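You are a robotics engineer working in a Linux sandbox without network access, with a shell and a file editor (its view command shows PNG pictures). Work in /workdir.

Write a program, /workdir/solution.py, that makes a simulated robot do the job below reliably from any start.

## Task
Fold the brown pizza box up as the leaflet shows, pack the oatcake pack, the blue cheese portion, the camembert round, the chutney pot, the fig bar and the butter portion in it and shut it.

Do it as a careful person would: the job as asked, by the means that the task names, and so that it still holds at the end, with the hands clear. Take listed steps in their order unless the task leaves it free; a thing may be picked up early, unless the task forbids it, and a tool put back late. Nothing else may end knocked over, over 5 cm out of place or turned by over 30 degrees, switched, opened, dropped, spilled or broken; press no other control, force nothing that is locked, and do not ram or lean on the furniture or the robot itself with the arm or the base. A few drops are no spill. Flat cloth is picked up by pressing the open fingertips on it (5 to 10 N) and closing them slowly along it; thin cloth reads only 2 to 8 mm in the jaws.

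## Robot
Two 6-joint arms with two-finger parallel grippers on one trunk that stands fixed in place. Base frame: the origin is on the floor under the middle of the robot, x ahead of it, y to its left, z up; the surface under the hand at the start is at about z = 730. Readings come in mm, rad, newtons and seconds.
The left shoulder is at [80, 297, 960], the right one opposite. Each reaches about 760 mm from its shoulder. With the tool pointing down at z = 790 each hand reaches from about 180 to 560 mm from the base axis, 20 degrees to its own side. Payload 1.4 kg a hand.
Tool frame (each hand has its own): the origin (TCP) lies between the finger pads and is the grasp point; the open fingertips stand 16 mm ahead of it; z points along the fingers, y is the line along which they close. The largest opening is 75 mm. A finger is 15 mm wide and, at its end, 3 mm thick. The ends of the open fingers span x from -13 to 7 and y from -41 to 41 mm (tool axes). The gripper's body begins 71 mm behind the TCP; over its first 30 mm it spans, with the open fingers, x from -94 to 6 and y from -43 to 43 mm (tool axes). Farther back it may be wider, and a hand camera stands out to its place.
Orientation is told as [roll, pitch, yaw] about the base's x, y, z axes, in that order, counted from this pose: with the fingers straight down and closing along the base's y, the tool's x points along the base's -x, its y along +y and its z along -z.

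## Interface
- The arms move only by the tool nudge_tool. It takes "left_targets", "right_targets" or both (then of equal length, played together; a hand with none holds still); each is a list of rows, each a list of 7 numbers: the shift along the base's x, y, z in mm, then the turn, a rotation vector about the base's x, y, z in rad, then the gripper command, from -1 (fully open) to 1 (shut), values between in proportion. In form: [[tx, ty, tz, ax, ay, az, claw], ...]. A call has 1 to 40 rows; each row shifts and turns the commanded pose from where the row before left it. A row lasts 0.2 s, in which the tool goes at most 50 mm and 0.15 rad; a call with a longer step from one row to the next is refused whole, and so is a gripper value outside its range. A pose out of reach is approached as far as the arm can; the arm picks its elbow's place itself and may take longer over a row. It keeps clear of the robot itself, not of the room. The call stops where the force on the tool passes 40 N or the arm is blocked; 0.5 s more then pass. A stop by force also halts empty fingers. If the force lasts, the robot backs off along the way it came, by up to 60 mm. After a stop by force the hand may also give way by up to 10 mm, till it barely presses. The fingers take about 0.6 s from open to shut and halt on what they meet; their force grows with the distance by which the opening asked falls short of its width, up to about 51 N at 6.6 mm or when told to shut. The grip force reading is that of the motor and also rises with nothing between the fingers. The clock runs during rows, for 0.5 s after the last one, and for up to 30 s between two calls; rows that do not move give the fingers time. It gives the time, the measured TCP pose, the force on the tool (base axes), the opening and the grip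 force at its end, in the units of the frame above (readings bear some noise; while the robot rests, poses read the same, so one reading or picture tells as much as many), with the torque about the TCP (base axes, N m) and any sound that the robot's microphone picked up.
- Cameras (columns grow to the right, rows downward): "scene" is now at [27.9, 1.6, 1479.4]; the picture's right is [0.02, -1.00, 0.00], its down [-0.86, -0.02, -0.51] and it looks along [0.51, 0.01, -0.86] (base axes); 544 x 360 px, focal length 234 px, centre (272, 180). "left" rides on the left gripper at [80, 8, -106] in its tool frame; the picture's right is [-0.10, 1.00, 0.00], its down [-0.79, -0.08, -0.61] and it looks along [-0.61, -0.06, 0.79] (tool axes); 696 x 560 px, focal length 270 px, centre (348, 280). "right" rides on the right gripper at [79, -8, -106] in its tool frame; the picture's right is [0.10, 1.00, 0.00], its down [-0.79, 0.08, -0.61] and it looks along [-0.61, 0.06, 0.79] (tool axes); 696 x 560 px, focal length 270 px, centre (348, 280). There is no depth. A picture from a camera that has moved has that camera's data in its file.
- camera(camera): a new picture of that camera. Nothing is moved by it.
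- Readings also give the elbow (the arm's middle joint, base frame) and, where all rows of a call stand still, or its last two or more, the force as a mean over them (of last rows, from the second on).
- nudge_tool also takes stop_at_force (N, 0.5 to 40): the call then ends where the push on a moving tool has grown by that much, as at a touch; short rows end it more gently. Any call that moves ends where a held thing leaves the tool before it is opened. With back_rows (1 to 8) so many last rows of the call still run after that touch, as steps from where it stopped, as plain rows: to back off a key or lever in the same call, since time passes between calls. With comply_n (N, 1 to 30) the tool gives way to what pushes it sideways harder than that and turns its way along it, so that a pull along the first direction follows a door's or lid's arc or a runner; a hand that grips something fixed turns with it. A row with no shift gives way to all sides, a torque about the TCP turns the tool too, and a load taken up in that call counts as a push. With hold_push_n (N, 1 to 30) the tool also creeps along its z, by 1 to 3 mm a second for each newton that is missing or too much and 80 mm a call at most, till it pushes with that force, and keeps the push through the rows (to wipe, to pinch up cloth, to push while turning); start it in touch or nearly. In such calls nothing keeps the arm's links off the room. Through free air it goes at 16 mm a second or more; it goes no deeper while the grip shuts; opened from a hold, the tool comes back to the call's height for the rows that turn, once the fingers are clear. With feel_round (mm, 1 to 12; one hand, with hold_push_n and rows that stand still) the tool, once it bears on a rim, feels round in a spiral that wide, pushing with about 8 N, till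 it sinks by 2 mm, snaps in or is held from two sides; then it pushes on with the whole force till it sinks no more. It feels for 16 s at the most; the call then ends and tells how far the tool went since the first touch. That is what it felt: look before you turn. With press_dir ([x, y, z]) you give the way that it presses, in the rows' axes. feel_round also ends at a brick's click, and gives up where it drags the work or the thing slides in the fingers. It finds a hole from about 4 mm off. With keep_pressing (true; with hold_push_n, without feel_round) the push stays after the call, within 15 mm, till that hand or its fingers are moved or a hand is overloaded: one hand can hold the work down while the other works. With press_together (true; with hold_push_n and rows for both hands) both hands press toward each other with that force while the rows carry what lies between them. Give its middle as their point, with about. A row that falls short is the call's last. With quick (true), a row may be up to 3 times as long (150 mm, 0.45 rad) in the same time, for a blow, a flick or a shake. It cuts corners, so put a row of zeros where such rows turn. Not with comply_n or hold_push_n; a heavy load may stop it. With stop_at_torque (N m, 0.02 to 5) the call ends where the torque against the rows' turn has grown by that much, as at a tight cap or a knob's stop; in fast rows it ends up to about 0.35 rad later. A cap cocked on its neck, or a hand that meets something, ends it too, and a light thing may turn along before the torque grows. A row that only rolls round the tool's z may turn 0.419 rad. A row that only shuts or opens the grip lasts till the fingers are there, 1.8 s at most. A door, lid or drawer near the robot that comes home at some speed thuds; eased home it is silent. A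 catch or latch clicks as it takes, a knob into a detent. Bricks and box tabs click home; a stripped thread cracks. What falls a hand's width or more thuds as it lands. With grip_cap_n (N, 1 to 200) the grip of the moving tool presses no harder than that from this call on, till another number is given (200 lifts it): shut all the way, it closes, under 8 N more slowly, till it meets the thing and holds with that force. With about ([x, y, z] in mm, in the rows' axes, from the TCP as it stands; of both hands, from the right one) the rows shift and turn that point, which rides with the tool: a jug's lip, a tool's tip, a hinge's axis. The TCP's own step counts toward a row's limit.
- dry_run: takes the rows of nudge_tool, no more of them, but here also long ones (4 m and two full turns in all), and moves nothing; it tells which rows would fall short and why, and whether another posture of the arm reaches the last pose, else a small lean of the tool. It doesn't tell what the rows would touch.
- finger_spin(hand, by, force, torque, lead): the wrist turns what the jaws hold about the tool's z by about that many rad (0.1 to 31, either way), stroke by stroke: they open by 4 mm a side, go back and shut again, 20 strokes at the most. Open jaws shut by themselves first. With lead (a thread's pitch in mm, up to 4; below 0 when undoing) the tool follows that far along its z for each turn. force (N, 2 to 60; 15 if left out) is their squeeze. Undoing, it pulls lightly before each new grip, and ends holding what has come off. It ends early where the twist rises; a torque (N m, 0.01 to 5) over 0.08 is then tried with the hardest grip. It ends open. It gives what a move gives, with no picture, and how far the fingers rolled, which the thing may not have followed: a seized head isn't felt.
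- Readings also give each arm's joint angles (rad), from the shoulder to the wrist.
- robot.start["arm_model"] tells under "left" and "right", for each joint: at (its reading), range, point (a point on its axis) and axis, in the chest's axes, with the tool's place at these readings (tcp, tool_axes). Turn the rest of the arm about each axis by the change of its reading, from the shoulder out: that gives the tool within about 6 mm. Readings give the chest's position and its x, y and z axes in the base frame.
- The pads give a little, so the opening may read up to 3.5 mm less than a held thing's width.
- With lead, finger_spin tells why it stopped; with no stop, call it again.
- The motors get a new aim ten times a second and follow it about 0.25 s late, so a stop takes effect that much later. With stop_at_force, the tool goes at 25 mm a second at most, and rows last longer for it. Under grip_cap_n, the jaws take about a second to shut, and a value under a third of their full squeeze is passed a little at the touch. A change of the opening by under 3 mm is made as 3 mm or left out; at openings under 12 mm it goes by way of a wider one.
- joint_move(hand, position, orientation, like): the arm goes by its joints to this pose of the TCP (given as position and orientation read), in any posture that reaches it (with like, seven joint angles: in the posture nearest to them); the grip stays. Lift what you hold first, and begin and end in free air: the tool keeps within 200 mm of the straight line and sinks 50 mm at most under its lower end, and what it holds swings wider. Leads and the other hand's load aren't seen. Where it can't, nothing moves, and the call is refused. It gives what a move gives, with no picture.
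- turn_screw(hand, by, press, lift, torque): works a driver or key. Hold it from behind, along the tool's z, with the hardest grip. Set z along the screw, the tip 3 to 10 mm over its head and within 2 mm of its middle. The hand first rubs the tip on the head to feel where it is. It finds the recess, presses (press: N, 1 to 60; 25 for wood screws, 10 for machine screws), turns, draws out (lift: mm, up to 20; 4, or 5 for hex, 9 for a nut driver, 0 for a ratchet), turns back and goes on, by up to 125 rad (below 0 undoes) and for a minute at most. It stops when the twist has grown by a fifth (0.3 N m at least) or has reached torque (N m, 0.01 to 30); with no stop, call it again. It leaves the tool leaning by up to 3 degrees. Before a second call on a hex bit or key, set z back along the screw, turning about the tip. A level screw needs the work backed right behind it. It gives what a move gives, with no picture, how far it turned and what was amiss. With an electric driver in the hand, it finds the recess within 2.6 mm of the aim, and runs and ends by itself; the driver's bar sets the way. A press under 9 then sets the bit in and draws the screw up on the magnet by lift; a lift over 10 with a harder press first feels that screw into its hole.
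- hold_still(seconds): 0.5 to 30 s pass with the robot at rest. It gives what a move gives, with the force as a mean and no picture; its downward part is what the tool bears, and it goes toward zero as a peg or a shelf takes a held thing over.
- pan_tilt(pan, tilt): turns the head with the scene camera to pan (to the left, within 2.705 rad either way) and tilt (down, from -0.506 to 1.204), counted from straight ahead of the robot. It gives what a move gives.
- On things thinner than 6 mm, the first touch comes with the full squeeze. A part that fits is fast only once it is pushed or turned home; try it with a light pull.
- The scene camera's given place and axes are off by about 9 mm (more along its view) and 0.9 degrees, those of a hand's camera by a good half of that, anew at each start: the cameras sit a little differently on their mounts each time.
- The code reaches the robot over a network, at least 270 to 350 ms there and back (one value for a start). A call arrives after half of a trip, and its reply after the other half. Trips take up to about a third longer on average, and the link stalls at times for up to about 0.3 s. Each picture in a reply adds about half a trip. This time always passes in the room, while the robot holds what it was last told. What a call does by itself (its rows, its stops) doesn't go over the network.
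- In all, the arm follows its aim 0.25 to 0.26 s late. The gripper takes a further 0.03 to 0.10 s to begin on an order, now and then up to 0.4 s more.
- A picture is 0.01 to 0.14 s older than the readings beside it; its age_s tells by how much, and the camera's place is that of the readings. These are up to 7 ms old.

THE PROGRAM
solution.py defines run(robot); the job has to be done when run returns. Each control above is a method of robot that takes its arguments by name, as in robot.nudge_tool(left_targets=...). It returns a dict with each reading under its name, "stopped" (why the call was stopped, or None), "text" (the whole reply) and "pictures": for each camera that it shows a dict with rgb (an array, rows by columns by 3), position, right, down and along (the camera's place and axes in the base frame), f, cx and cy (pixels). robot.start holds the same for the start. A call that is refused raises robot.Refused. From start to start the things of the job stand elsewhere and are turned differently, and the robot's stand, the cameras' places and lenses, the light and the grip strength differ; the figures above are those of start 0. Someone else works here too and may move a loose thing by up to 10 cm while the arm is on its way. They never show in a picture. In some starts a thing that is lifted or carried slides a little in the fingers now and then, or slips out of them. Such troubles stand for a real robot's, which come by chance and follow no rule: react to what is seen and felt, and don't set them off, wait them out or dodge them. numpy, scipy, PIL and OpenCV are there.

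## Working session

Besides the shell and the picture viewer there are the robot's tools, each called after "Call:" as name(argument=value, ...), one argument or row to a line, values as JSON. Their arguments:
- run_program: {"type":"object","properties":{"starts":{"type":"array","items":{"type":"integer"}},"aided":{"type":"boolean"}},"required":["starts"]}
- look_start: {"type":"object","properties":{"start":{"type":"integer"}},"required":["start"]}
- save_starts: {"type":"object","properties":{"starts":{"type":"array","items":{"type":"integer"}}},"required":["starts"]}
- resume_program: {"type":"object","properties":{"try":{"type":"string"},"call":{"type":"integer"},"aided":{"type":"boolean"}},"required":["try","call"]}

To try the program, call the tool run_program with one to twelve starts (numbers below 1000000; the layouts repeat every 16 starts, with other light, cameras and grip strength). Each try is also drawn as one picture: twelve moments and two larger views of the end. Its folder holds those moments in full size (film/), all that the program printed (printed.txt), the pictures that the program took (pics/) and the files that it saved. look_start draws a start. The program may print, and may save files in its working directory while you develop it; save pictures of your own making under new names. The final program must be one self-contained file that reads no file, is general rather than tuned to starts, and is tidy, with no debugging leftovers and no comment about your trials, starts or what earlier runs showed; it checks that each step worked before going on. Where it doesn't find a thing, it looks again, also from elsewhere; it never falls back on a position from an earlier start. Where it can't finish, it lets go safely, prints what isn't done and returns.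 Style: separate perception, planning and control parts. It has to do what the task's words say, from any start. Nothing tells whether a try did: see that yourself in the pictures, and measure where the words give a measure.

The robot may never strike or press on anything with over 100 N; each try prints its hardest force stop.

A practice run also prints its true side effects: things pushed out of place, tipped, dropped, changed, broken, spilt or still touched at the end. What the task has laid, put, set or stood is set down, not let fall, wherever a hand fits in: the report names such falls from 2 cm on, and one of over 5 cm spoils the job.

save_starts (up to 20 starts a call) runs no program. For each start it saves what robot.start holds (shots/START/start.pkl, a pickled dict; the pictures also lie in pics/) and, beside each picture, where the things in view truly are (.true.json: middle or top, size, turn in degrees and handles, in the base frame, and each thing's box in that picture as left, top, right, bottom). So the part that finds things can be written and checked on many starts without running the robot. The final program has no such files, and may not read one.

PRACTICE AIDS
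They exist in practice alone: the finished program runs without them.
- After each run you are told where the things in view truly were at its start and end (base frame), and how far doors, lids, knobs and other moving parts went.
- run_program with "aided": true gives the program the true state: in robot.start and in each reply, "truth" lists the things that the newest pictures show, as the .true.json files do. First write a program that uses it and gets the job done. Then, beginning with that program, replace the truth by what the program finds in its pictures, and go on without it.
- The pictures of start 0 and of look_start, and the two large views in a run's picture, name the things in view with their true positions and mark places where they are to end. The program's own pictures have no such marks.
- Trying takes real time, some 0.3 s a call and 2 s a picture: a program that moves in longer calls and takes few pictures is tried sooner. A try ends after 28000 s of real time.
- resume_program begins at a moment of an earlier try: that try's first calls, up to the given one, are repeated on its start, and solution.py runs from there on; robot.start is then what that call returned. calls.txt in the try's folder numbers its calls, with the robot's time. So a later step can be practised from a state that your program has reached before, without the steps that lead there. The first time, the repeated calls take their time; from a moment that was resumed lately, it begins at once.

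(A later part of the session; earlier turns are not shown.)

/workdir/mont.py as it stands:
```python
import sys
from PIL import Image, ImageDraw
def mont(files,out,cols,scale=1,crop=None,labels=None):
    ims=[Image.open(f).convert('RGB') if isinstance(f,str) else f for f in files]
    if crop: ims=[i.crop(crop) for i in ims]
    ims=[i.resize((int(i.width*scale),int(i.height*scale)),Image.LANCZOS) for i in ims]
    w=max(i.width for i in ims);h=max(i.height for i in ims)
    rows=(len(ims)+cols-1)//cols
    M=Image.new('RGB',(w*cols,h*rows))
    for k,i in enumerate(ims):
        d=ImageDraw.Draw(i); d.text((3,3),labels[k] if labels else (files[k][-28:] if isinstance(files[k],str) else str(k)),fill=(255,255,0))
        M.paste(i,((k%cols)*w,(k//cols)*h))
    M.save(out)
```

```bash
cd /workdir; ls
```

```text
an21.py
an25.py
cal.py
cal2.py
cal3.pkl
ctl.py
ctl2.py
e1.py
e10.py
e11.py
e12.py
e13.py
e14.py
e15.py
e16.py
e17.py
e18.py
e19.py
e2.py
e20.py
e21.py
e22.py
e23.py
e24.py
e25.py
e26.py
e27.py
e28.py
e29.py
e3.py
e4.py
e5.py
e6.py
e7.py
e8.py
e9.py
fake.py
fitc.py
g1.py
g2.py
g3.py
kin.py
lay.py
mk.sh
mont.py
pics
prim.py
prim_037.py
prim_041.py
prim_old.py
reach.py
rect.py
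runs
shots
show.py
solution.py
start0
top.py
v
```

```bash
cd /workdir; cat kin.py; cat ctl2.py
```

```text
import numpy as np, pickle
from scipy.spatial.transform import Rotation as Rot
R0=np.diag([-1.,1.,-1.])
def ori(rpy): return Rot.from_euler('xyz',rpy).as_matrix()@R0
def rpy(R): return Rot.from_matrix(R@R0).as_euler('xyz')
def rod(a,t):
    K=np.array([[0,-a[2],a[1]],[a[2],0,-a[0]],[-a[1],a[0],0]])
    return np.eye(3)+np.sin(t)*K+(1-np.cos(t))*K@K
IDX=[0,1,3,4,5,6]
class Arm:
    def __init__(s,st,h):
        m=st['arm_model'][h]; c=np.array(st['chest position'])
        s.at=np.array(m['at'])[IDX]; s.rng=np.array(m['range'])[IDX]
        s.pt=np.array(m['point'])[IDX]+c; s.ax=np.array(m['axis'])[IDX]; s.ax/=np.linalg.norm(s.ax,axis=1)[:,None]
        s.tcp=np.array(m['tcp'])+c; s.R=Rot.from_matrix(np.array(m['tool_axes']).T).as_matrix()
    def chain(s,q):
        R=np.eye(3);t=np.zeros(3);P=[];A=[]
        for i in range(6):
            P.append(R@s.pt[i]+t);A.append(R@s.ax[i])
            Ri=rod(s.ax[i],q[i]-s.at[i]); t=t+R@(s.pt[i]-Ri@s.pt[i]); R=R@Ri
        return R@s.tcp+t,R@s.R,np.array(P),np.array(A)
    def fk(s,q): return s.chain(q)[:2]
    def jac(s,q):
        p,R,P,A=s.chain(q); return np.vstack([np.cross(A,p-P).T,A.T])
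    def ik(s,p,R,q=None,n=60):
        q=np.array(s.at if q is None else q,float)
        W=np.array([1,1,1,150,150,150.])
        for _ in range(n):
            pc,Rc,P,A=s.chain(q)
            e=np.r_[p-pc,Rot.from_matrix(R@Rc.T).as_rotvec()]*W
            if np.linalg.norm(e)<0.02: break
            J=np.vstack([np.cross(A,pc-P).T,A.T])*W[:,None]
            d=np.linalg.solve(J.T@J+25*np.eye(6),J.T@e); d*=min(1,0.4/np.abs(d).max())
            q=np.clip(q+d,s.rng[:,0],s.rng[:,1])
        return q,np.linalg.norm(e)
    def solve(s,p,R):
        best=None
        for j6 in(0,-1.4,1.4):
            q,e=s.ik(p,R,[np.arctan2(*(p-s.pt[0])[1::-1]),.8,1.4,.8,1.57,j6])
            if e<.1: return q,e
            if best is None or e<best[1]: best=q,e
        return best
def spheres(A,q,w=75):
    p,R,P,X=A.chain(q); S=[]
    for t in np.linspace(0,1,6): S.append([*(P[1]+(P[2]-P[1])*t),45]); S.append([*(P[2]+(P[3]-P[2])*t),45-8*t])
    S.append([*P[3],48]); c=P[5]+X[5]*((P[4]-P[5])@X[5]); u=(P[4]-c)/np.linalg.norm(P[4]-c)
    S+= [[*c,38],[*(c+u*45),38],[*((c+P[3])/2+u*40),38]]
    for x,y,z,r in [(-44,0,-125,34),(-44,0,-90,34),(-70,-35,-87,25),(-70,35,-87,25),(-15,-35,-87,25),(-15,35,-87,25),(92,0,-118,24),(45,0,-130,14),(0,0,-135,14)]+[(x,s*(w/2+t),z,r) for s in(-1,1) for x,z,r,t in[(0,8,9,0),(-8,-12,16,2),(-20,-40,26,5),(-60,-60,20,12),(-15,-60,20,12)]]:
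        S.append([*(p+R@[x,y,z]),r])
    return np.array(S)
def gap(a,b): return (np.linalg.norm(a[:,None,:3]-b[None,:,:3],axis=2)-a[:,None,3]-b[None,:,3]).min()
def start(i): return pickle.load(open(f'/workdir/shots/{i}/start.pkl','rb'))
FRIC=np.array([0.0048,0.017,0.012,0.013,0.012,0.010])
KP=np.array([80,80,80,10,10,10.])
FLEX=np.radians([.2,.03,.11,.4,.32,.3])
d=np.radians
np.set_printoptions(precision=1,suppress=True,linewidth=170)
def grav(A,q):
    p,R,P,X=A.chain(q); M=[((P[1]+P[2])/2,1.4,2),((P[2]+P[3])/2,1.0,3),((P[3]+P[4])/2,.45,4),(P[5],.4,5),(p+R@[-30,0,-80],.75,6)]
    return np.array([sum(-9.81*m*((c-P[j])[1]*X[j][0]-(c-P[j])[0]*X[j][1]) for c,m,k in M if k>j)/1000 for j in range(6)])
def toolR(z,y):
    z=np.array(z,float); z/=np.linalg.norm(z); y=np.array(y,float); y-=z*(y@z); y/=np.linalg.norm(y)
    return np.c_[np.cross(y,z),y,z]
def tipoff(side,w): return np.array([0,side*w/2,16.])
class Hand:
    def __init__(s,st,name):
        s.name=name; s.arm=Arm(st,name); s.off=np.zeros(6); s.tau=np.zeros(6); s.read(st)
        s.cp,s.cR=s.arm.fk(s.qm); s.cp,s.cR=np.array(st[name+'_position']),ori(st[name+'_orientation']); s.cq=s.qm.copy(); s.goal=s.q.copy(); s.lead=np.zeros(6); s.u=s.qm.copy()
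        s.w=75.; s.sq=0.; s.f=np.zeros(3); s.load=0.; s.side=0; s.m=np.zeros(3); s.robot_stop=False
    def setoff(s,off): s.goal=s.goal+off-s.off; s.off=np.array(off)
    def read(s,r):
        h=s.name; s.qm,_=s.arm.ik(np.array(r[h+'_position']),ori(r[h+'_orientation']),np.array(r[h+'_joint angles'])[IDX])
        s.q=s.qm+s.off+FLEX*(grav(s.arm,s.qm)-s.tau); s.p,s.R=s.arm.fk(s.q)
        s.width=r[h+'_gripper_width']; s.force=np.array(r[h+'_ft_force']); s.mom=np.array(r[h+'_moment']); s.grip=r[h+'_gripper_force']
    def felt(s):
        p,R,P,A=s.arm.chain(s.q); J=np.cross(A,p+R@tipoff(s.side,s.width)-P)/1000; w=1/(FRIC*KP)
        return np.linalg.lstsq(J*w[:,None],KP*(s.cq-s.qm-s.lead*.5)*w,rcond=None)[0]
    def tip(s): return s.p+s.R@tipoff(s.side,s.width)
    def resync(s,r):
        s.tau=np.zeros(6); s.read(r); s.cp,s.cR=np.array(r[s.name+'_position']),ori(r[s.name+'_orientation']); s.cq=s.qm.copy(); s.u=s.qm.copy(); s.goal=s.q.copy(); s.lead=np.zeros(6); s.f=np.zeros(3); s.m=np.zeros(3)
    def claw(s): return float(np.clip(1-2*(s.w-s.sq)/75.,-1,1))
    def row(s,q):
        s.goal=q.copy(); p,R,P,A=s.arm.chain(q); s.tau=np.cross(A,p+R@tipoff(s.load,s.w)-P)@s.f/1000+A@s.m
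        u=q-s.off-FLEX*grav(s.arm,q)+s.tau*(FLEX+1/KP)
        s.lead=np.clip(s.lead+4*(u-s.u),-FRIC,FRIC); s.u=u
        s.cq=np.clip(u+s.lead,s.arm.rng[:,0]+0.01,s.arm.rng[:,1]-0.01); p,R=s.arm.fk(s.cq)
        step=np.r_[p-s.cp,Rot.from_matrix(R@s.cR.T).as_rotvec()]; s.cp,s.cR=p,R
        n=int(max(np.linalg.norm(step[:3])/49,np.linalg.norm(step[3:])/.148))+1
        return [[*map(float,step/n),s.claw()]]*n
    def to(s,p,R,w=None,f=(0,0,0),side=0,load=None,sq=0.,speed=120.,turn=.55,m=(0,0,0)):
        w0,f0,l0,s0,m0=s.w,s.f,s.load,s.sq,s.m; w=w0 if w is None else w; f=np.array(f,float); m=np.array(m,float); load=side if load is None else load; s.side=side
        p0,Ra=s.arm.fk(s.goal); p0=p0+Ra@tipoff(side,w0); rv=Rot.from_matrix(R@Ra.T).as_rotvec(); p=np.array(p,float); rows=[]
        n=int(max(np.linalg.norm(p-p0)/(speed*.2),np.linalg.norm(rv)/(turn*.2),np.linalg.norm(f-f0)/4,abs(w-w0)/(speed*.2)))+1
        for k in np.arange(1,n+1)/n:
            s.w,s.f,s.load,s.sq,s.m=w0+(w-w0)*k,f0+(f-f0)*k,l0+(load-l0)*k,sq,m0+(m-m0)*k; Rk=Rot.from_rotvec(rv*k).as_matrix()@Ra
            q,e=s.arm.ik(p0+(p-p0)*k-Rk@tipoff(side,s.w),Rk,s.goal); rows+=s.row(q)
        if e>1: print('IK short',s.name,p,round(e,1))
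        return rows
    def still(s,n): return [[0.]*6+[s.claw()]]*n
STATE=('cp','cR','cq','goal','lead','u','w','sq','f','load','side','m','tau','off')
def bad(k):
    assert 'out of reach' not in k
class Ctl:
    def __init__(s,robot,resume=None):
        s.states={}; s.robot=robot; st=robot.start; s.H={h:Hand(st,h) for h in('left','right')}; s.L=s.H['left']; s.Rt=s.H['right']; s.last=st; s.n=0; s.log=[]; s.moves=[]; s.fake=type(robot).__name__=='Fake'; s.T={}; s.note(st)
        import atexit; atexit.register(s.save)
        if resume and not s.fake:
            import glob; D=glob.glob(f'/workdir/runs/{resume[0]}*')[0]; s.n=resume[1]; s.states={k:v for k,v in pickle.load(open(D+'/states.pkl','rb')).items() if k<=s.n}
            for h,H in s.H.items(): H.__dict__.update(s.states[max(s.states)][h]); H.read(st)
    def note(s,r):
        s.new=set()
        for t in r.get('truth') or []: s.T[t['name'].replace('brown pizza ','')]=t; s.new.add(t['name'].replace('brown pizza ',''))
    def send(s,right=None,left=None,**kw):
        rows={h:v for h,v in(('right',right),('left',left)) if v}; n=max(len(v) for v in rows.values())
        for h in rows: rows[h]=rows[h]+s.H[h].still(n-len(rows[h]))
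        for k in range(0,n,40):
            r=s.robot.nudge_tool(**{h+'_targets':v[k:k+40] for h,v in rows.items()},**kw); s.n+=1; s.take(r)
            if r['stopped']:
                print('STOP',r['stopped'][:170])
                for h in rows: s.H[h].resync(r); s.H[h].robot_stop=True
                break
        s.moves.append({h:(H.cq.copy(),H.qm.copy(),H.force,H.mom,H.f,H.lead.copy()) for h,H in s.H.items()})
        s.states[s.n]={h:{k:getattr(H,k) for k in STATE} for h,H in s.H.items()}
        return r
    def sync(s,H):
        H.robot_stop=False
        if s.fake: return
        p,R=H.cp,H.cR; r=s.robot.joint_move(hand=H.name,position=list(map(float,p)),orientation=list(map(float,rpy(R)))); s.n+=1; s.take(r)
    def wait(s,t): s.take(s.robot.hold_still(seconds=t)); s.n+=1
    def take(s,r):
        s.last=r; s.note(r)
        for l in r.get('text','').split('\n'):
            if any(k in l.lower() for k in('sound','click','heard','thud')): print('SOUND',s.n,l[:100])
        for H in s.H.values(): H.read(r)
        for k,v in r.items():
            if k not in ('stopped','text','time_s','chest position','chest axes','head pan, tilt','truth','pictures') and not k.startswith(('left_','right_')) and 'joints allow' not in k and not k.startswith('stop'):
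                print('EXTRA',s.n,k,str(v)[:150]); bad(k)
    def pic(s,cam='right'):
        r=s.robot.camera(camera=cam); s.n+=1; P=dict(r['pictures'][cam]); P['cam']=cam; P['truth']=r.get('truth'); P['n']=s.n; s.note(r)
        P['hands']={h:(H.qm.copy(),H.tau.copy(),H.width) for h,H in s.H.items()}; s.log.append(P); P['rgb']=np.array(P['rgb']); return P
    def say(s,tag='',h='right'):
        H=s.H[h]; g,Rg=H.arm.fk(H.goal); t=H.p+H.R@tipoff(H.side,H.width); f=lambda v:' '.join(f'{x:.0f}' for x in v)
        ang=' '.join(f"{n[4:].replace('right ','n').replace('left ','f').replace('front','F').replace('back','B').replace(' ','')}={t['now']:.0f}" for n,t in s.T.items() if n in s.new and 'now' in t and s.changed(n,t['now'])); b=s.T['box']
        print(s.n,tag,f"tip({f((t-s.c)@s.B)}) e({f((t-g-Rg@tipoff(H.side,H.w))@s.B)}) r({f(np.degrees(Rot.from_matrix(H.R@Rg.T).as_rotvec())@s.B)}) f({f(H.felt()@s.B*10)}) w{H.width:.0f} g{H.grip:.0f} | {ang} [{f(b['centre'][:2])} {b['yaw']%360-180:.0f} t{b['tilt']}]")
    def changed(s,n,a):
        S=s.__dict__.setdefault('shown',{})
        if abs(S.get(n,0)-a)>1.4: S[n]=a; return True
    def save(s):
        for n in('states','log','moves'): pickle.dump(getattr(s,n),open(n+'.pkl','wb'))
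    def frame(s,c,yaw): s.B=Rot.from_euler('z',np.radians(yaw)).as_matrix(); s.c=np.array([c[0],c[1],730.])
    def reframe(s):
        if s.fake and hasattr(s,'c'): return
        b=s.T['box']; s.frame(b['centre'],b['yaw']+180.)
    def W(s,*p): return s.c+s.B@np.array(p,float)
def drag(C,goal,at=(0,-60)):
    R=ori(d([0,0,0])); W=C.W; H=C.Rt; p=W(*at,3)
    C.send(H.to(p+[0,0,50],R,75,speed=200)); C.send(H.to(p+[0,0,5],R,speed=80)+H.to(p,R,f=[0,0,-8]))
    for k in range(4):
        C.reframe(); e=np.r_[goal-C.c[:2],0]
        if np.linalg.norm(e)<4: break
        p=p+e; C.send(H.to(p,R,f=3.5*e/np.linalg.norm(e)+[0,0,-8],speed=60))
        if C.fake: C.c=C.c+e
    C.send(H.to(p,R)+H.to(p+[0,0,60],R)); C.reframe(); C.say('dragged')
OFF3={'right':d([1.29,-0.25,0.22,-2.35,1.88,0.6]),'left':d([0.34,2.02,-3.61,2.23,2.49,-2.04])}
def pinch(C,H,c,e,L,th0,th1,name,a=None,N=18,S=12,phmax=35,pull=0,cam='right',sgn=1,verbose=True):
    """c: crease point on the card's top (base frame), e: outward unit vector"""
    e=np.array(e,float); up=np.array([0,0,1.])
    def RR(t): return toolR(e*np.sin(d(t))-up*np.cos(d(t)),-sgn*e)
    def wv(th,ph): return a*np.cos(d(ph))+L*np.cos(d(th-ph))+3*np.sin(d(th-ph)),-a*np.sin(d(ph))+L*np.sin(d(th-ph))-3*np.cos(d(th-ph))
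    if a is None: a=min(69-L*np.cos(d(th0))-3*np.sin(d(th0)),40)
    p=c-a*e; F=-N*up-pull*e; ph=-3 if th0<20 else 0
    C.send(H.to(p+up*(20+L*np.sin(d(th0))),RR(ph),75,side=sgn)+H.to(p+up*5,RR(ph),side=sgn,speed=60))
    C.send(H.to(p,RR(ph),f=-N*up,side=sgn,load=sgn*(.4 if th0<20 else 1))); w,v0=wv(th0,ph)
    C.send(H.to(p,RR(ph),w-1,f=F,side=sgn,load=sgn*(.6 if th0<20 else 1),sq=8)+H.still(2),grip_cap_n=S); C.pic(cam); C.say(f'{name} closed',H.name)
    a=H.width-(w-a)+1; p=c-a*e; v0=max(v0,0); rows=[]; T=np.linspace(th0,th1,int((th1-th0)/(2.5 if th0<5 else 5))+1)[1:]
    for k,th in enumerate(T):
        P=np.linspace(-3,phmax,200); P=P[P>=ph-.01]; ph=P[np.argmin(abs(wv(th,P)[1]-(v0 if th0>5 else wv(th0,-3)[1])))]
        rows+=H.to(p,RR(ph),max(wv(th,ph)[0],0),f=F,side=sgn,sq=15)
        if k==len(T)//2 or k==len(T)-1: C.send(rows+H.still(1)); rows=[]; C.pic(cam); C.say(f'{name} th{th:.0f} ph{ph:.0f} w{H.w:.0f} a{a:.0f}',H.name)
    r=max(0.6*(th1-12),th0); ph2=min(ph,max(r-35,0) if r>20 else ph)
    C.send(H.to(p,RR(ph2),min(wv(r,ph2)[0]+10,75),f=-8*up,side=sgn,speed=60),grip_cap_n=200)
    C.send(H.to(p+up*5,RR(ph2),side=sgn)+H.to(p+up*60,RR(0),side=sgn)); C.pic(cam); C.say(f'{name} up',H.name)
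def corner(C,H,c,e,L,th0,phs,name,N=14,S=25,cam='right',sgn=1,hold=0,ph0=-3,shut=False):
    e=np.array(e,float); up=np.array([0,0,1.]); ax=np.cross(e,up)
    def RR(t): return toolR(e*np.sin(d(t))-up*np.cos(d(t)),-sgn*e)
    p=c-3*e; F=-N*up; ph=ph0; w=min(L*np.cos(d(th0-ph))+20,75)
    C.send(H.to(p+up*(20+L*np.sin(d(th0))),RR(ph),w,side=sgn)+H.to(p+up*5,RR(ph),side=sgn,speed=60)+H.to(p,RR(ph),f=F,side=sgn))
    C.send(H.to(p,RR(ph),w-15,f=F,side=sgn,sq=15)+H.still(2),grip_cap_n=S); C.pic(cam); C.say(f'{name} closed',H.name); p=c-e
    for ph in phs:
        if shut: C.send(H.to(p,H.arm.fk(H.goal)[1],H.width,f=F,side=sgn,sq=75,m=H.m)+H.still(5),grip_cap_n=200); C.pic(cam); C.say(f'{name} shut',H.name)
        C.send(H.to(p,RR(ph),H.width,f=F,side=sgn,sq=75 if shut else 15,m=ax*.7,turn=.35)); C.pic(cam); C.say(f'{name} ph{ph}',H.name)
    for k in range(hold): C.wait(15); C.pic(cam); C.say('held',H.name)
    p=c-4*e; C.send(H.to(p,RR(max(ph-45,0)),H.width,f=-8*up,side=sgn,sq=5)+H.to(p,RR(max(ph-45,0)),65,f=-8*up,side=sgn),grip_cap_n=200)
    C.send(H.to(p+up*5,RR(0),side=sgn)+H.to(p+up*60,RR(0),side=sgn)); C.pic(cam); C.say(f'{name} up',H.name)
```

```bash
cd /workdir; cat prim.py; cat e29.py; cat mk.sh; cat show.py
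```

```text
UP=np.array([0,0,1.])
def ang(C,n,k=0): return k if C.fake else min(((len(m),t['now']) for m,t in C.T.items() if 'now' in t and all(w in m.split() for w in n.split())),default=(0,0))[1]
def rot(ax,deg): return Rot.from_rotvec(np.array(ax,float)/np.linalg.norm(ax)*d(deg)).as_matrix()
class Crease:
    def __init__(s,c,e,L,sgn,lean=0): s.c,s.e,s.L,s.sgn,s.lean=c,np.array(e,float),L,sgn,lean
    def R(s,ph): return toolR(s.e*np.sin(d(ph))-UP*np.cos(d(ph)),-s.sgn*s.e)@rot([0,1,0],-s.lean)
    def wv(s,a,th,ph):
        x,z=a+s.L*np.cos(d(th))+1.5*np.sin(d(th)),s.L*np.sin(d(th))-1.5*np.cos(d(th))-1.5
        return x*np.cos(d(ph))+z*np.sin(d(ph)),-x*np.sin(d(ph))+z*np.cos(d(ph))
def snd(C,H,rows,**kw): return C.send(**{H.name:rows},**kw)
def can(H,p,R,g=0,w=0): return H.arm.solve(p-R@tipoff(g,w),R)[1]<.1
def pin(C,H,p,az,ph,g=1,N=14,w=50):
    e=rot(UP,az)@C.B[:,0]
    for ph in range(ph,70,3):
        R=toolR(e*np.sin(d(ph))-UP*np.cos(d(ph)),-g*e)
        if can(H,p+e*8,R,g,w) and can(H,p+UP*50,R,g,w): break
    snd(C,H,H.to(p+UP*50,R,w,side=g,speed=200,turn=.7)+H.still(2)+H.to(p+UP*3,R,side=g,speed=80)+H.still(1)+H.to(p,R,f=-N*UP,side=g))
def unpin(C,H,up=70):
    p,R=H.arm.fk(H.goal); g=H.side; p=p+R@tipoff(g,H.w); snd(C,H,H.to(p+UP*3,R,side=g)+H.to(p+UP*up,R,side=g))
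def brace(H,f):
    p,R=H.arm.fk(H.goal); return H.to(p+R@tipoff(H.side,H.w),R,f=f,side=H.side)
def land(C,H,K,a,ph,N,load,w=75):
    p=K.c-a*K.e; g=K.sgn
    snd(C,H,H.to(p+UP*max(65,H.p[2]-760),K.R(ph),w,side=g,speed=200,turn=.7)+H.still(2)+H.to(p+UP*3,K.R(ph),side=g,speed=80)+H.still(1)+H.to(p,K.R(ph),f=-N*UP,side=g,load=g*load)); return p
def leave(C,H,K,p,ph,w,name):
    g=K.sgn
    snd(C,H,H.to(p,K.R(ph),H.width,f=-6*UP,side=g,sq=2)+H.to(p,K.R(ph),w,f=-6*UP,side=g),grip_cap_n=200)
    snd(C,H,H.to(p+UP*5,K.R(ph),side=g)+H.to(p+UP*65,K.R(0),side=g))
    if H.robot_stop: C.sync(H)
    C.pic(); C.say(name+' up'); C.reframe()
def lift(C,H,K,name,a=18,N=20,S=14,top=20):
    g=K.sgn; p=land(C,H,K,a,-4,N,.2); F=-N*UP-3*K.e
    snd(C,H,H.to(p,K.R(-4),K.L+a-2,f=F,side=g,load=.3*g,sq=8)+H.still(2),grip_cap_n=S); w=H.width
    snd(C,H,H.to(p,K.R(8),w,f=F,side=g,sq=25,turn=.14)+H.to(p,K.R(top),w,f=F,side=g,sq=25,turn=.25)); C.pic(); C.say(name+' rolled')
    leave(C,H,K,p,top-12,75,name)
def topmost(H,K,top):
    while not can(H,K.c+4*K.e,K.R(top+2),K.sgn,45): top-=2
    return top
def stick(C,H,K,th0,name,top=52,a=8,S=11):
    g=K.sgn; e=K.e; ax=np.cross(e,UP); N=19; w=K.wv(a,th0,-3)[0]; top=topmost(H,K,top)
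    land(C,H,K,a,-3,N,.6 if th0<15 else 1,min(w+18,75)); p=K.c-(a-3)*e
    snd(C,H,H.to(p,K.R(-3),w,f=-N*UP-2*e,side=g,sq=10)+H.still(3),grip_cap_n=S); C.say(name+' closed')
    snd(C,H,H.to(p,K.R(top*.4),H.width,f=-18*UP-e,side=g,sq=25,m=.25*ax,turn=.3),grip_cap_n=S+3)
    if not H.robot_stop: snd(C,H,H.to(p,K.R(top),H.width,f=-15*UP,side=g,sq=25,m=.4*ax,turn=.25),grip_cap_n=S+6)
    C.pic(); C.say(name+f' roll {top}')
    leave(C,H,K,K.c-4*e,top-22,68,name)
def clamp(C,H,K,th0,name,top=50,hold=10,ph=-14):
    g=K.sgn; e=K.e; ax=np.cross(e,UP)
    pose=lambda t,s,y=0:(K.c-1.5*UP+s*(UP*np.cos(d(t))-e*np.sin(d(t)))+y*(e*np.cos(d(t))+UP*np.sin(d(t))),K.R(t))
    while not all(can(H,*pose(ph-2,s,20)) for s in(10,60)): ph+=2
    dl=d(90+ph-th0); yB=max(K.L*np.sin(dl),0)+10; yA=-8; s0=max(yB*np.tan(d(-ph))+1,4); s=min(max(K.L*(1-np.cos(dl))+s0-3,10),K.L-20)
    p,R=pose(ph,s0,(yA+yB)/2)
    while not can(H,*pose(top+2,s)): top-=2
    snd(C,H,H.to(p+UP*60,R,yB-yA,speed=200,turn=.7)+H.still(2)+H.to(p,R,speed=80)+H.to(p,R,f=-2*UP)+H.still(1)); C.say(name+f' ph{ph} s{s:.0f}')
    snd(C,H,H.to(*pose(ph,s),3,sq=75,f=-5*UP,m=.4*ax,speed=70)+H.still(5),grip_cap_n=200); C.pic(); C.say(name+' shut'); rows=[]; ok=H.width<12
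    if ok:
        for t in np.linspace(ph,top,12)[1:]: rows+=H.to(*pose(t,s),sq=75,f=-6*UP,m=.7*ax)
        snd(C,H,rows+H.still(3)); C.pic(); C.say(name+f' top {top}'); C.wait(hold); rows=[]
        for t in np.linspace(top,-3,10)[1:]: rows+=H.to(*pose(t,s),sq=75,f=-3*UP)
        ph=-3
    p,R=pose(ph,s); snd(C,H,rows+H.to(p,R,40 if ok else 70)+H.still(1)+H.to(p+UP*55,R)); C.pic(); C.say(name+' up'); C.reframe(); return ok
def fold3(C,K,n,name,**kw):
    th=0
    for k in range(6):
        if th<7: lift(C,C.Rt,K(),name+' lift',top=24)
        elif th<23: stick(C,C.Rt,K(),th,name+' stick')
        elif clamp(C,C.Rt,K(),th,name+' clamp',**kw) or C.fake: break
        th=ang(C,n,[10,28][min(k,1)])
def side(C,sx,n): fold3(C,lambda:Crease(C.W(94*sx,0,3),sx*C.B[:,0],49,sx),n,'nf'[sx>0],top=58)
def ear(C,H,sx,sy,lean,name,top=150,r=42,u=22):
    X,Y=C.B[:,0],C.B[:,1]
    def pose(th):
        e=rot(ax,sx*sy*th)@(sy*Y); return c+r*e,toolR(-ax,np.cross(-ax,sx*e))
    for lean in range(lean,-10,-2):
        ax=UP*np.cos(d(lean))+sx*X*np.sin(d(lean)); c=C.W(94*sx,95.5*sy,1.5)+ax*u
        if all(can(H,pose(t)[0]+UP*z,pose(t)[1]) for t,z in((0,50),(45,10),(85,50))): break
    print('lean',lean)
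    p,R=pose(0)
    snd(C,H,H.to(p+UP*45,R,45,speed=200,turn=.7)+H.still(2)+H.to(p,R,speed=70)+H.to(p,R,3,sq=10)+H.still(3),grip_cap_n=18); C.say(name+' closed'); rows=[]
    for th in np.linspace(0,top,26)[1:]: rows+=H.to(*pose(th),sq=10,m=ax*sx*sy*.15)
    snd(C,H,rows+H.still(10)); C.pic(); C.say(name+' top'); rows=[]
    for th in np.linspace(top,85,12)[1:]: rows+=H.to(*pose(th),sq=10)
    p,R=pose(85); snd(C,H,rows+H.still(1)+H.to(p,R,28)+H.still(2)+H.to(p+UP*45,R),grip_cap_n=200); C.pic(); C.say(name+' up'); C.reframe()
def ears(C):
    H,L=C.Rt,C.L
    for sx,at,az,order in((-1,(70,185),-100,(1,-1)),(1,(-20,185),-90,(-1,1))):
        if sx<0: snd(C,H,H.to(C.W(-20,-60,110),ori(d([0,0,0])),speed=200))
        pin(C,L,C.W(*at,3),az,46)
        for sy in order: ear(C,H,sx,sy,8 if sx<0 else 4,'ear'+'nf'[sx>0]+'BF'[sy>0])
        unpin(C,L,40)
def frontR(C,ph,lean):
    X,Y=C.B[:,0],C.B[:,1]; z=(Y*np.sin(d(ph))-UP*np.cos(d(ph)))*np.cos(d(lean))+X*np.sin(d(lean)); return toolR(z,Y*np.cos(d(ph))+UP*np.sin(d(ph)))
def track(C,H,p,R,w,name,side=0,add=(0,0,0),cap=9,speed=60,**kw):
    f=H.felt()+add; f[:2]*=min(1,cap/max(np.linalg.norm(f[:2]),1e-6)); f[2]=np.clip(f[2],-18,8)
    snd(C,H,H.to(p,R,w,f=f,side=side,speed=speed,**kw))
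    if name: C.pic(); C.say(name,H.name)
def front_prep(C):
    H,L=C.Rt,C.L; C.send(left=L.to(C.W(0,310,130),frontR(C,-40,10),0,speed=200)); K=lambda:Crease(C.W(-25,151.5,3),C.B[:,1],50,-1)
    C.send(H.to(C.W(-25,140,100),K().R(0),75,speed=200,turn=.7))
    for k in range(4):
        th=ang(C,'inner wall',[0,12,25,25][k])+ang(C,'wall top',0)
        if th<7: lift(C,H,K(),'F lift',a=14,top=36)
        elif th<16: stick(C,H,K(),th,'F stick',top=46,a=7)
        else: break
def front_pin(C):
    H=C.Rt; K=Crease(C.W(-94,-45,3),-C.B[:,0],49,-1,22); R=K.R(1); p=K.c+UP*20
    C.send(H.to(C.W(-60,40,120),K.R(0),50,speed=200,turn=.7)+H.to(p+UP*60+4*K.e,R,speed=200)+H.still(2)+H.to(p+4*K.e,R,speed=80))
    C.send(H.to(p,R,3,sq=75)+H.still(4)+H.to(p,R,sq=75,f=-13*UP,m=.2*np.cross(K.e,UP)),grip_cap_n=200); C.pic(); C.say('pinned'); C.reframe()
def front_sweep(C,x0=-5,n0=0):
    H,L=C.Rt,C.L; X,Y=C.B[:,0],C.B[:,1]; P=lambda y,z:C.W(x0,y,z); lean=6
    while not all(can(L,P(y,z),frontR(C,ph,lean-3),-1,42) for y,z,ph in((75,30,0),(72,55,-8))): lean+=2
    R=lambda ph,l=lean:frontR(C,ph,l)
    if not n0: C.send(left=L.to(P(217,45),R(-40,8),0,side=-1,speed=150)+L.still(2)+L.to(P(211,6),R(-40,8),side=-1,speed=60)+L.to(P(187,6),R(-40,8),side=-1,speed=50))
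    for n,(y,z,ph,l,w,fy,fz) in enumerate(((174,50,-40,10,0,-3,0),(139,80,-36,14,0,-2,-.5),(103,86,-26,18,0,-1.6,-2),(77,76,-16,lean,56,-.7,-4),(64,58,-8,lean,56,0,-6),(67,37,-2,lean,54,1,-6),(78,26,0,lean,34,3,-4))):
        if n<n0: continue
        C.send(left=L.to(P(y,z),R(ph,l),w,f=fy*Y+fz*UP,side=-1,speed=60))
        if n>3: C.pic(); C.say(f's{n}','left')
    C.send(left=L.to(P(96,24),R(0),10,f=-1*Y-3*UP,sq=20,speed=40)+L.still(6),grip_cap_n=14); C.pic(); C.say('shut','left'); print(C.last['text'][-330:])
    C.send(left=L.to(P(96,22),R(0),10,f=-1*Y-12*UP,sq=20,speed=40)+L.still(3),grip_cap_n=14); C.pic(); C.say('push','left')
    C.send(left=L.to(P(96,24),R(0),40)+L.still(2),grip_cap_n=200); C.pic(); C.say('open','left')
    C.send(left=L.to(P(96,90),R(0)))
def letgo(C,H,w=40,up=60):
    p,R=H.arm.fk(H.goal); p=p+R@tipoff(0,0); snd(C,H,H.to(p,R,sq=75)+H.to(p,R,w)+H.still(1)+H.to(p+UP*up,R),grip_cap_n=200)
def hold_front(C,N=10):
    L=C.L; lean=6; p=C.W(-5,96,26)
    while not all(can(L,p+UP*z,frontR(C,-2,lean-3)) for z in(0,60)): lean+=2
    R=frontR(C,-2,lean); C.send(left=L.to(p+UP*60,R,45,speed=200)+L.still(2)+L.to(p,R,speed=70)+L.to(p,R,9,sq=20)+L.still(3)+L.to(p,R,sq=20,f=-N*UP),grip_cap_n=20)
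def pushR(C,el):
    Y=C.B[:,1]; return toolR(Y*np.cos(d(el))-UP*np.sin(d(el)),C.B[:,0])
def run(robot):
    C=Ctl(robot,('041',108)); H=C.Rt; L=C.L
    if C.fake:
        H.setoff(OFF3['right']); L.setoff(OFF3['left']); C.frame((389,-214),-1); front_pin(C)
    C.pic(); C.reframe(); front_sweep(C,n0=4); letgo(C,H); C.pic(); C.say('let go'); C.send(left=L.to(C.W(30,330,150),frontR(C,-20,10),speed=200))
    C.send(H.to(C.W(0,0,110),ori(d([0,0,0])),speed=200)); drag(C,np.array([412,-135.]),at=(0,0)); C.pic(); C.say('check')
    if ang(C,'front wall',90)<85: return
    C.send(H.to(C.W(0,-300,110),ori(d([0,0,0])),speed=200)); C.pic()
    fold3(C,lambda:Crease(C.W(-25,-336.5,3),-C.B[:,1],41.5,1),'flap','flap',top=28,hold=3)
    C.send(H.to(C.W(-60,-257,110),ori(d([0,0,60])),speed=200))
    for sx,n in((-1,'right'),(1,'left')):
        fold3(C,lambda:Crease(C.W(89.6*sx,-257,3),sx*C.B[:,0],41.4,sx),n+' wing',n[0]+'wing',top=58)
        C.send(H.to(C.W(0,-257,110),ori(d([0,0,80])),speed=200))
#!/bin/bash
(cat kin.py; sed '/^def pinch/,$d' ctl2.py; cat prim.py $1.py) > solution.py; python3 fake.py ${2:-3} 2>&1 | grep -E 'IK short|REFUSED|PLATE|ARMGAP|Error|Traceback|File|END' | head -${3:-12}
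import sys,glob,pickle
from mont import *
run=glob.glob(f'/workdir/runs/{sys.argv[1]}*')[0]; L=pickle.load(open(run+'/log.pkl','rb'))
if len(sys.argv)<3: print([(P['n'],P['cam'][0]) for P in L]); sys.exit()
a=sys.argv[2]
sel=L if a=='all' else [P for P in L if P['cam']==a] if a[0].isalpha() else [P for P in L if int(a.split('-')[0])<=P['n']<=int(a.split('-')[1])] if '-' in a else [P for v in a.split(',') for P in L if P['n']==int(v)]
sc=float(sys.argv[3]) if len(sys.argv)>3 else .6
crop=eval(sys.argv[4]) if len(sys.argv)>4 else None
ims=[Image.fromarray(P['rgb']).rotate(0 if P['cam']=='scene' else 180) for P in sel]
w=(crop[2]-crop[0] if crop else max(i.width for i in ims))*sc
mont(ims,'/workdir/v/m.png',min(len(ims),int(1700//w)),sc,crop=crop,labels=[f"{P['n']} {P['cam']}" for P in sel])
```

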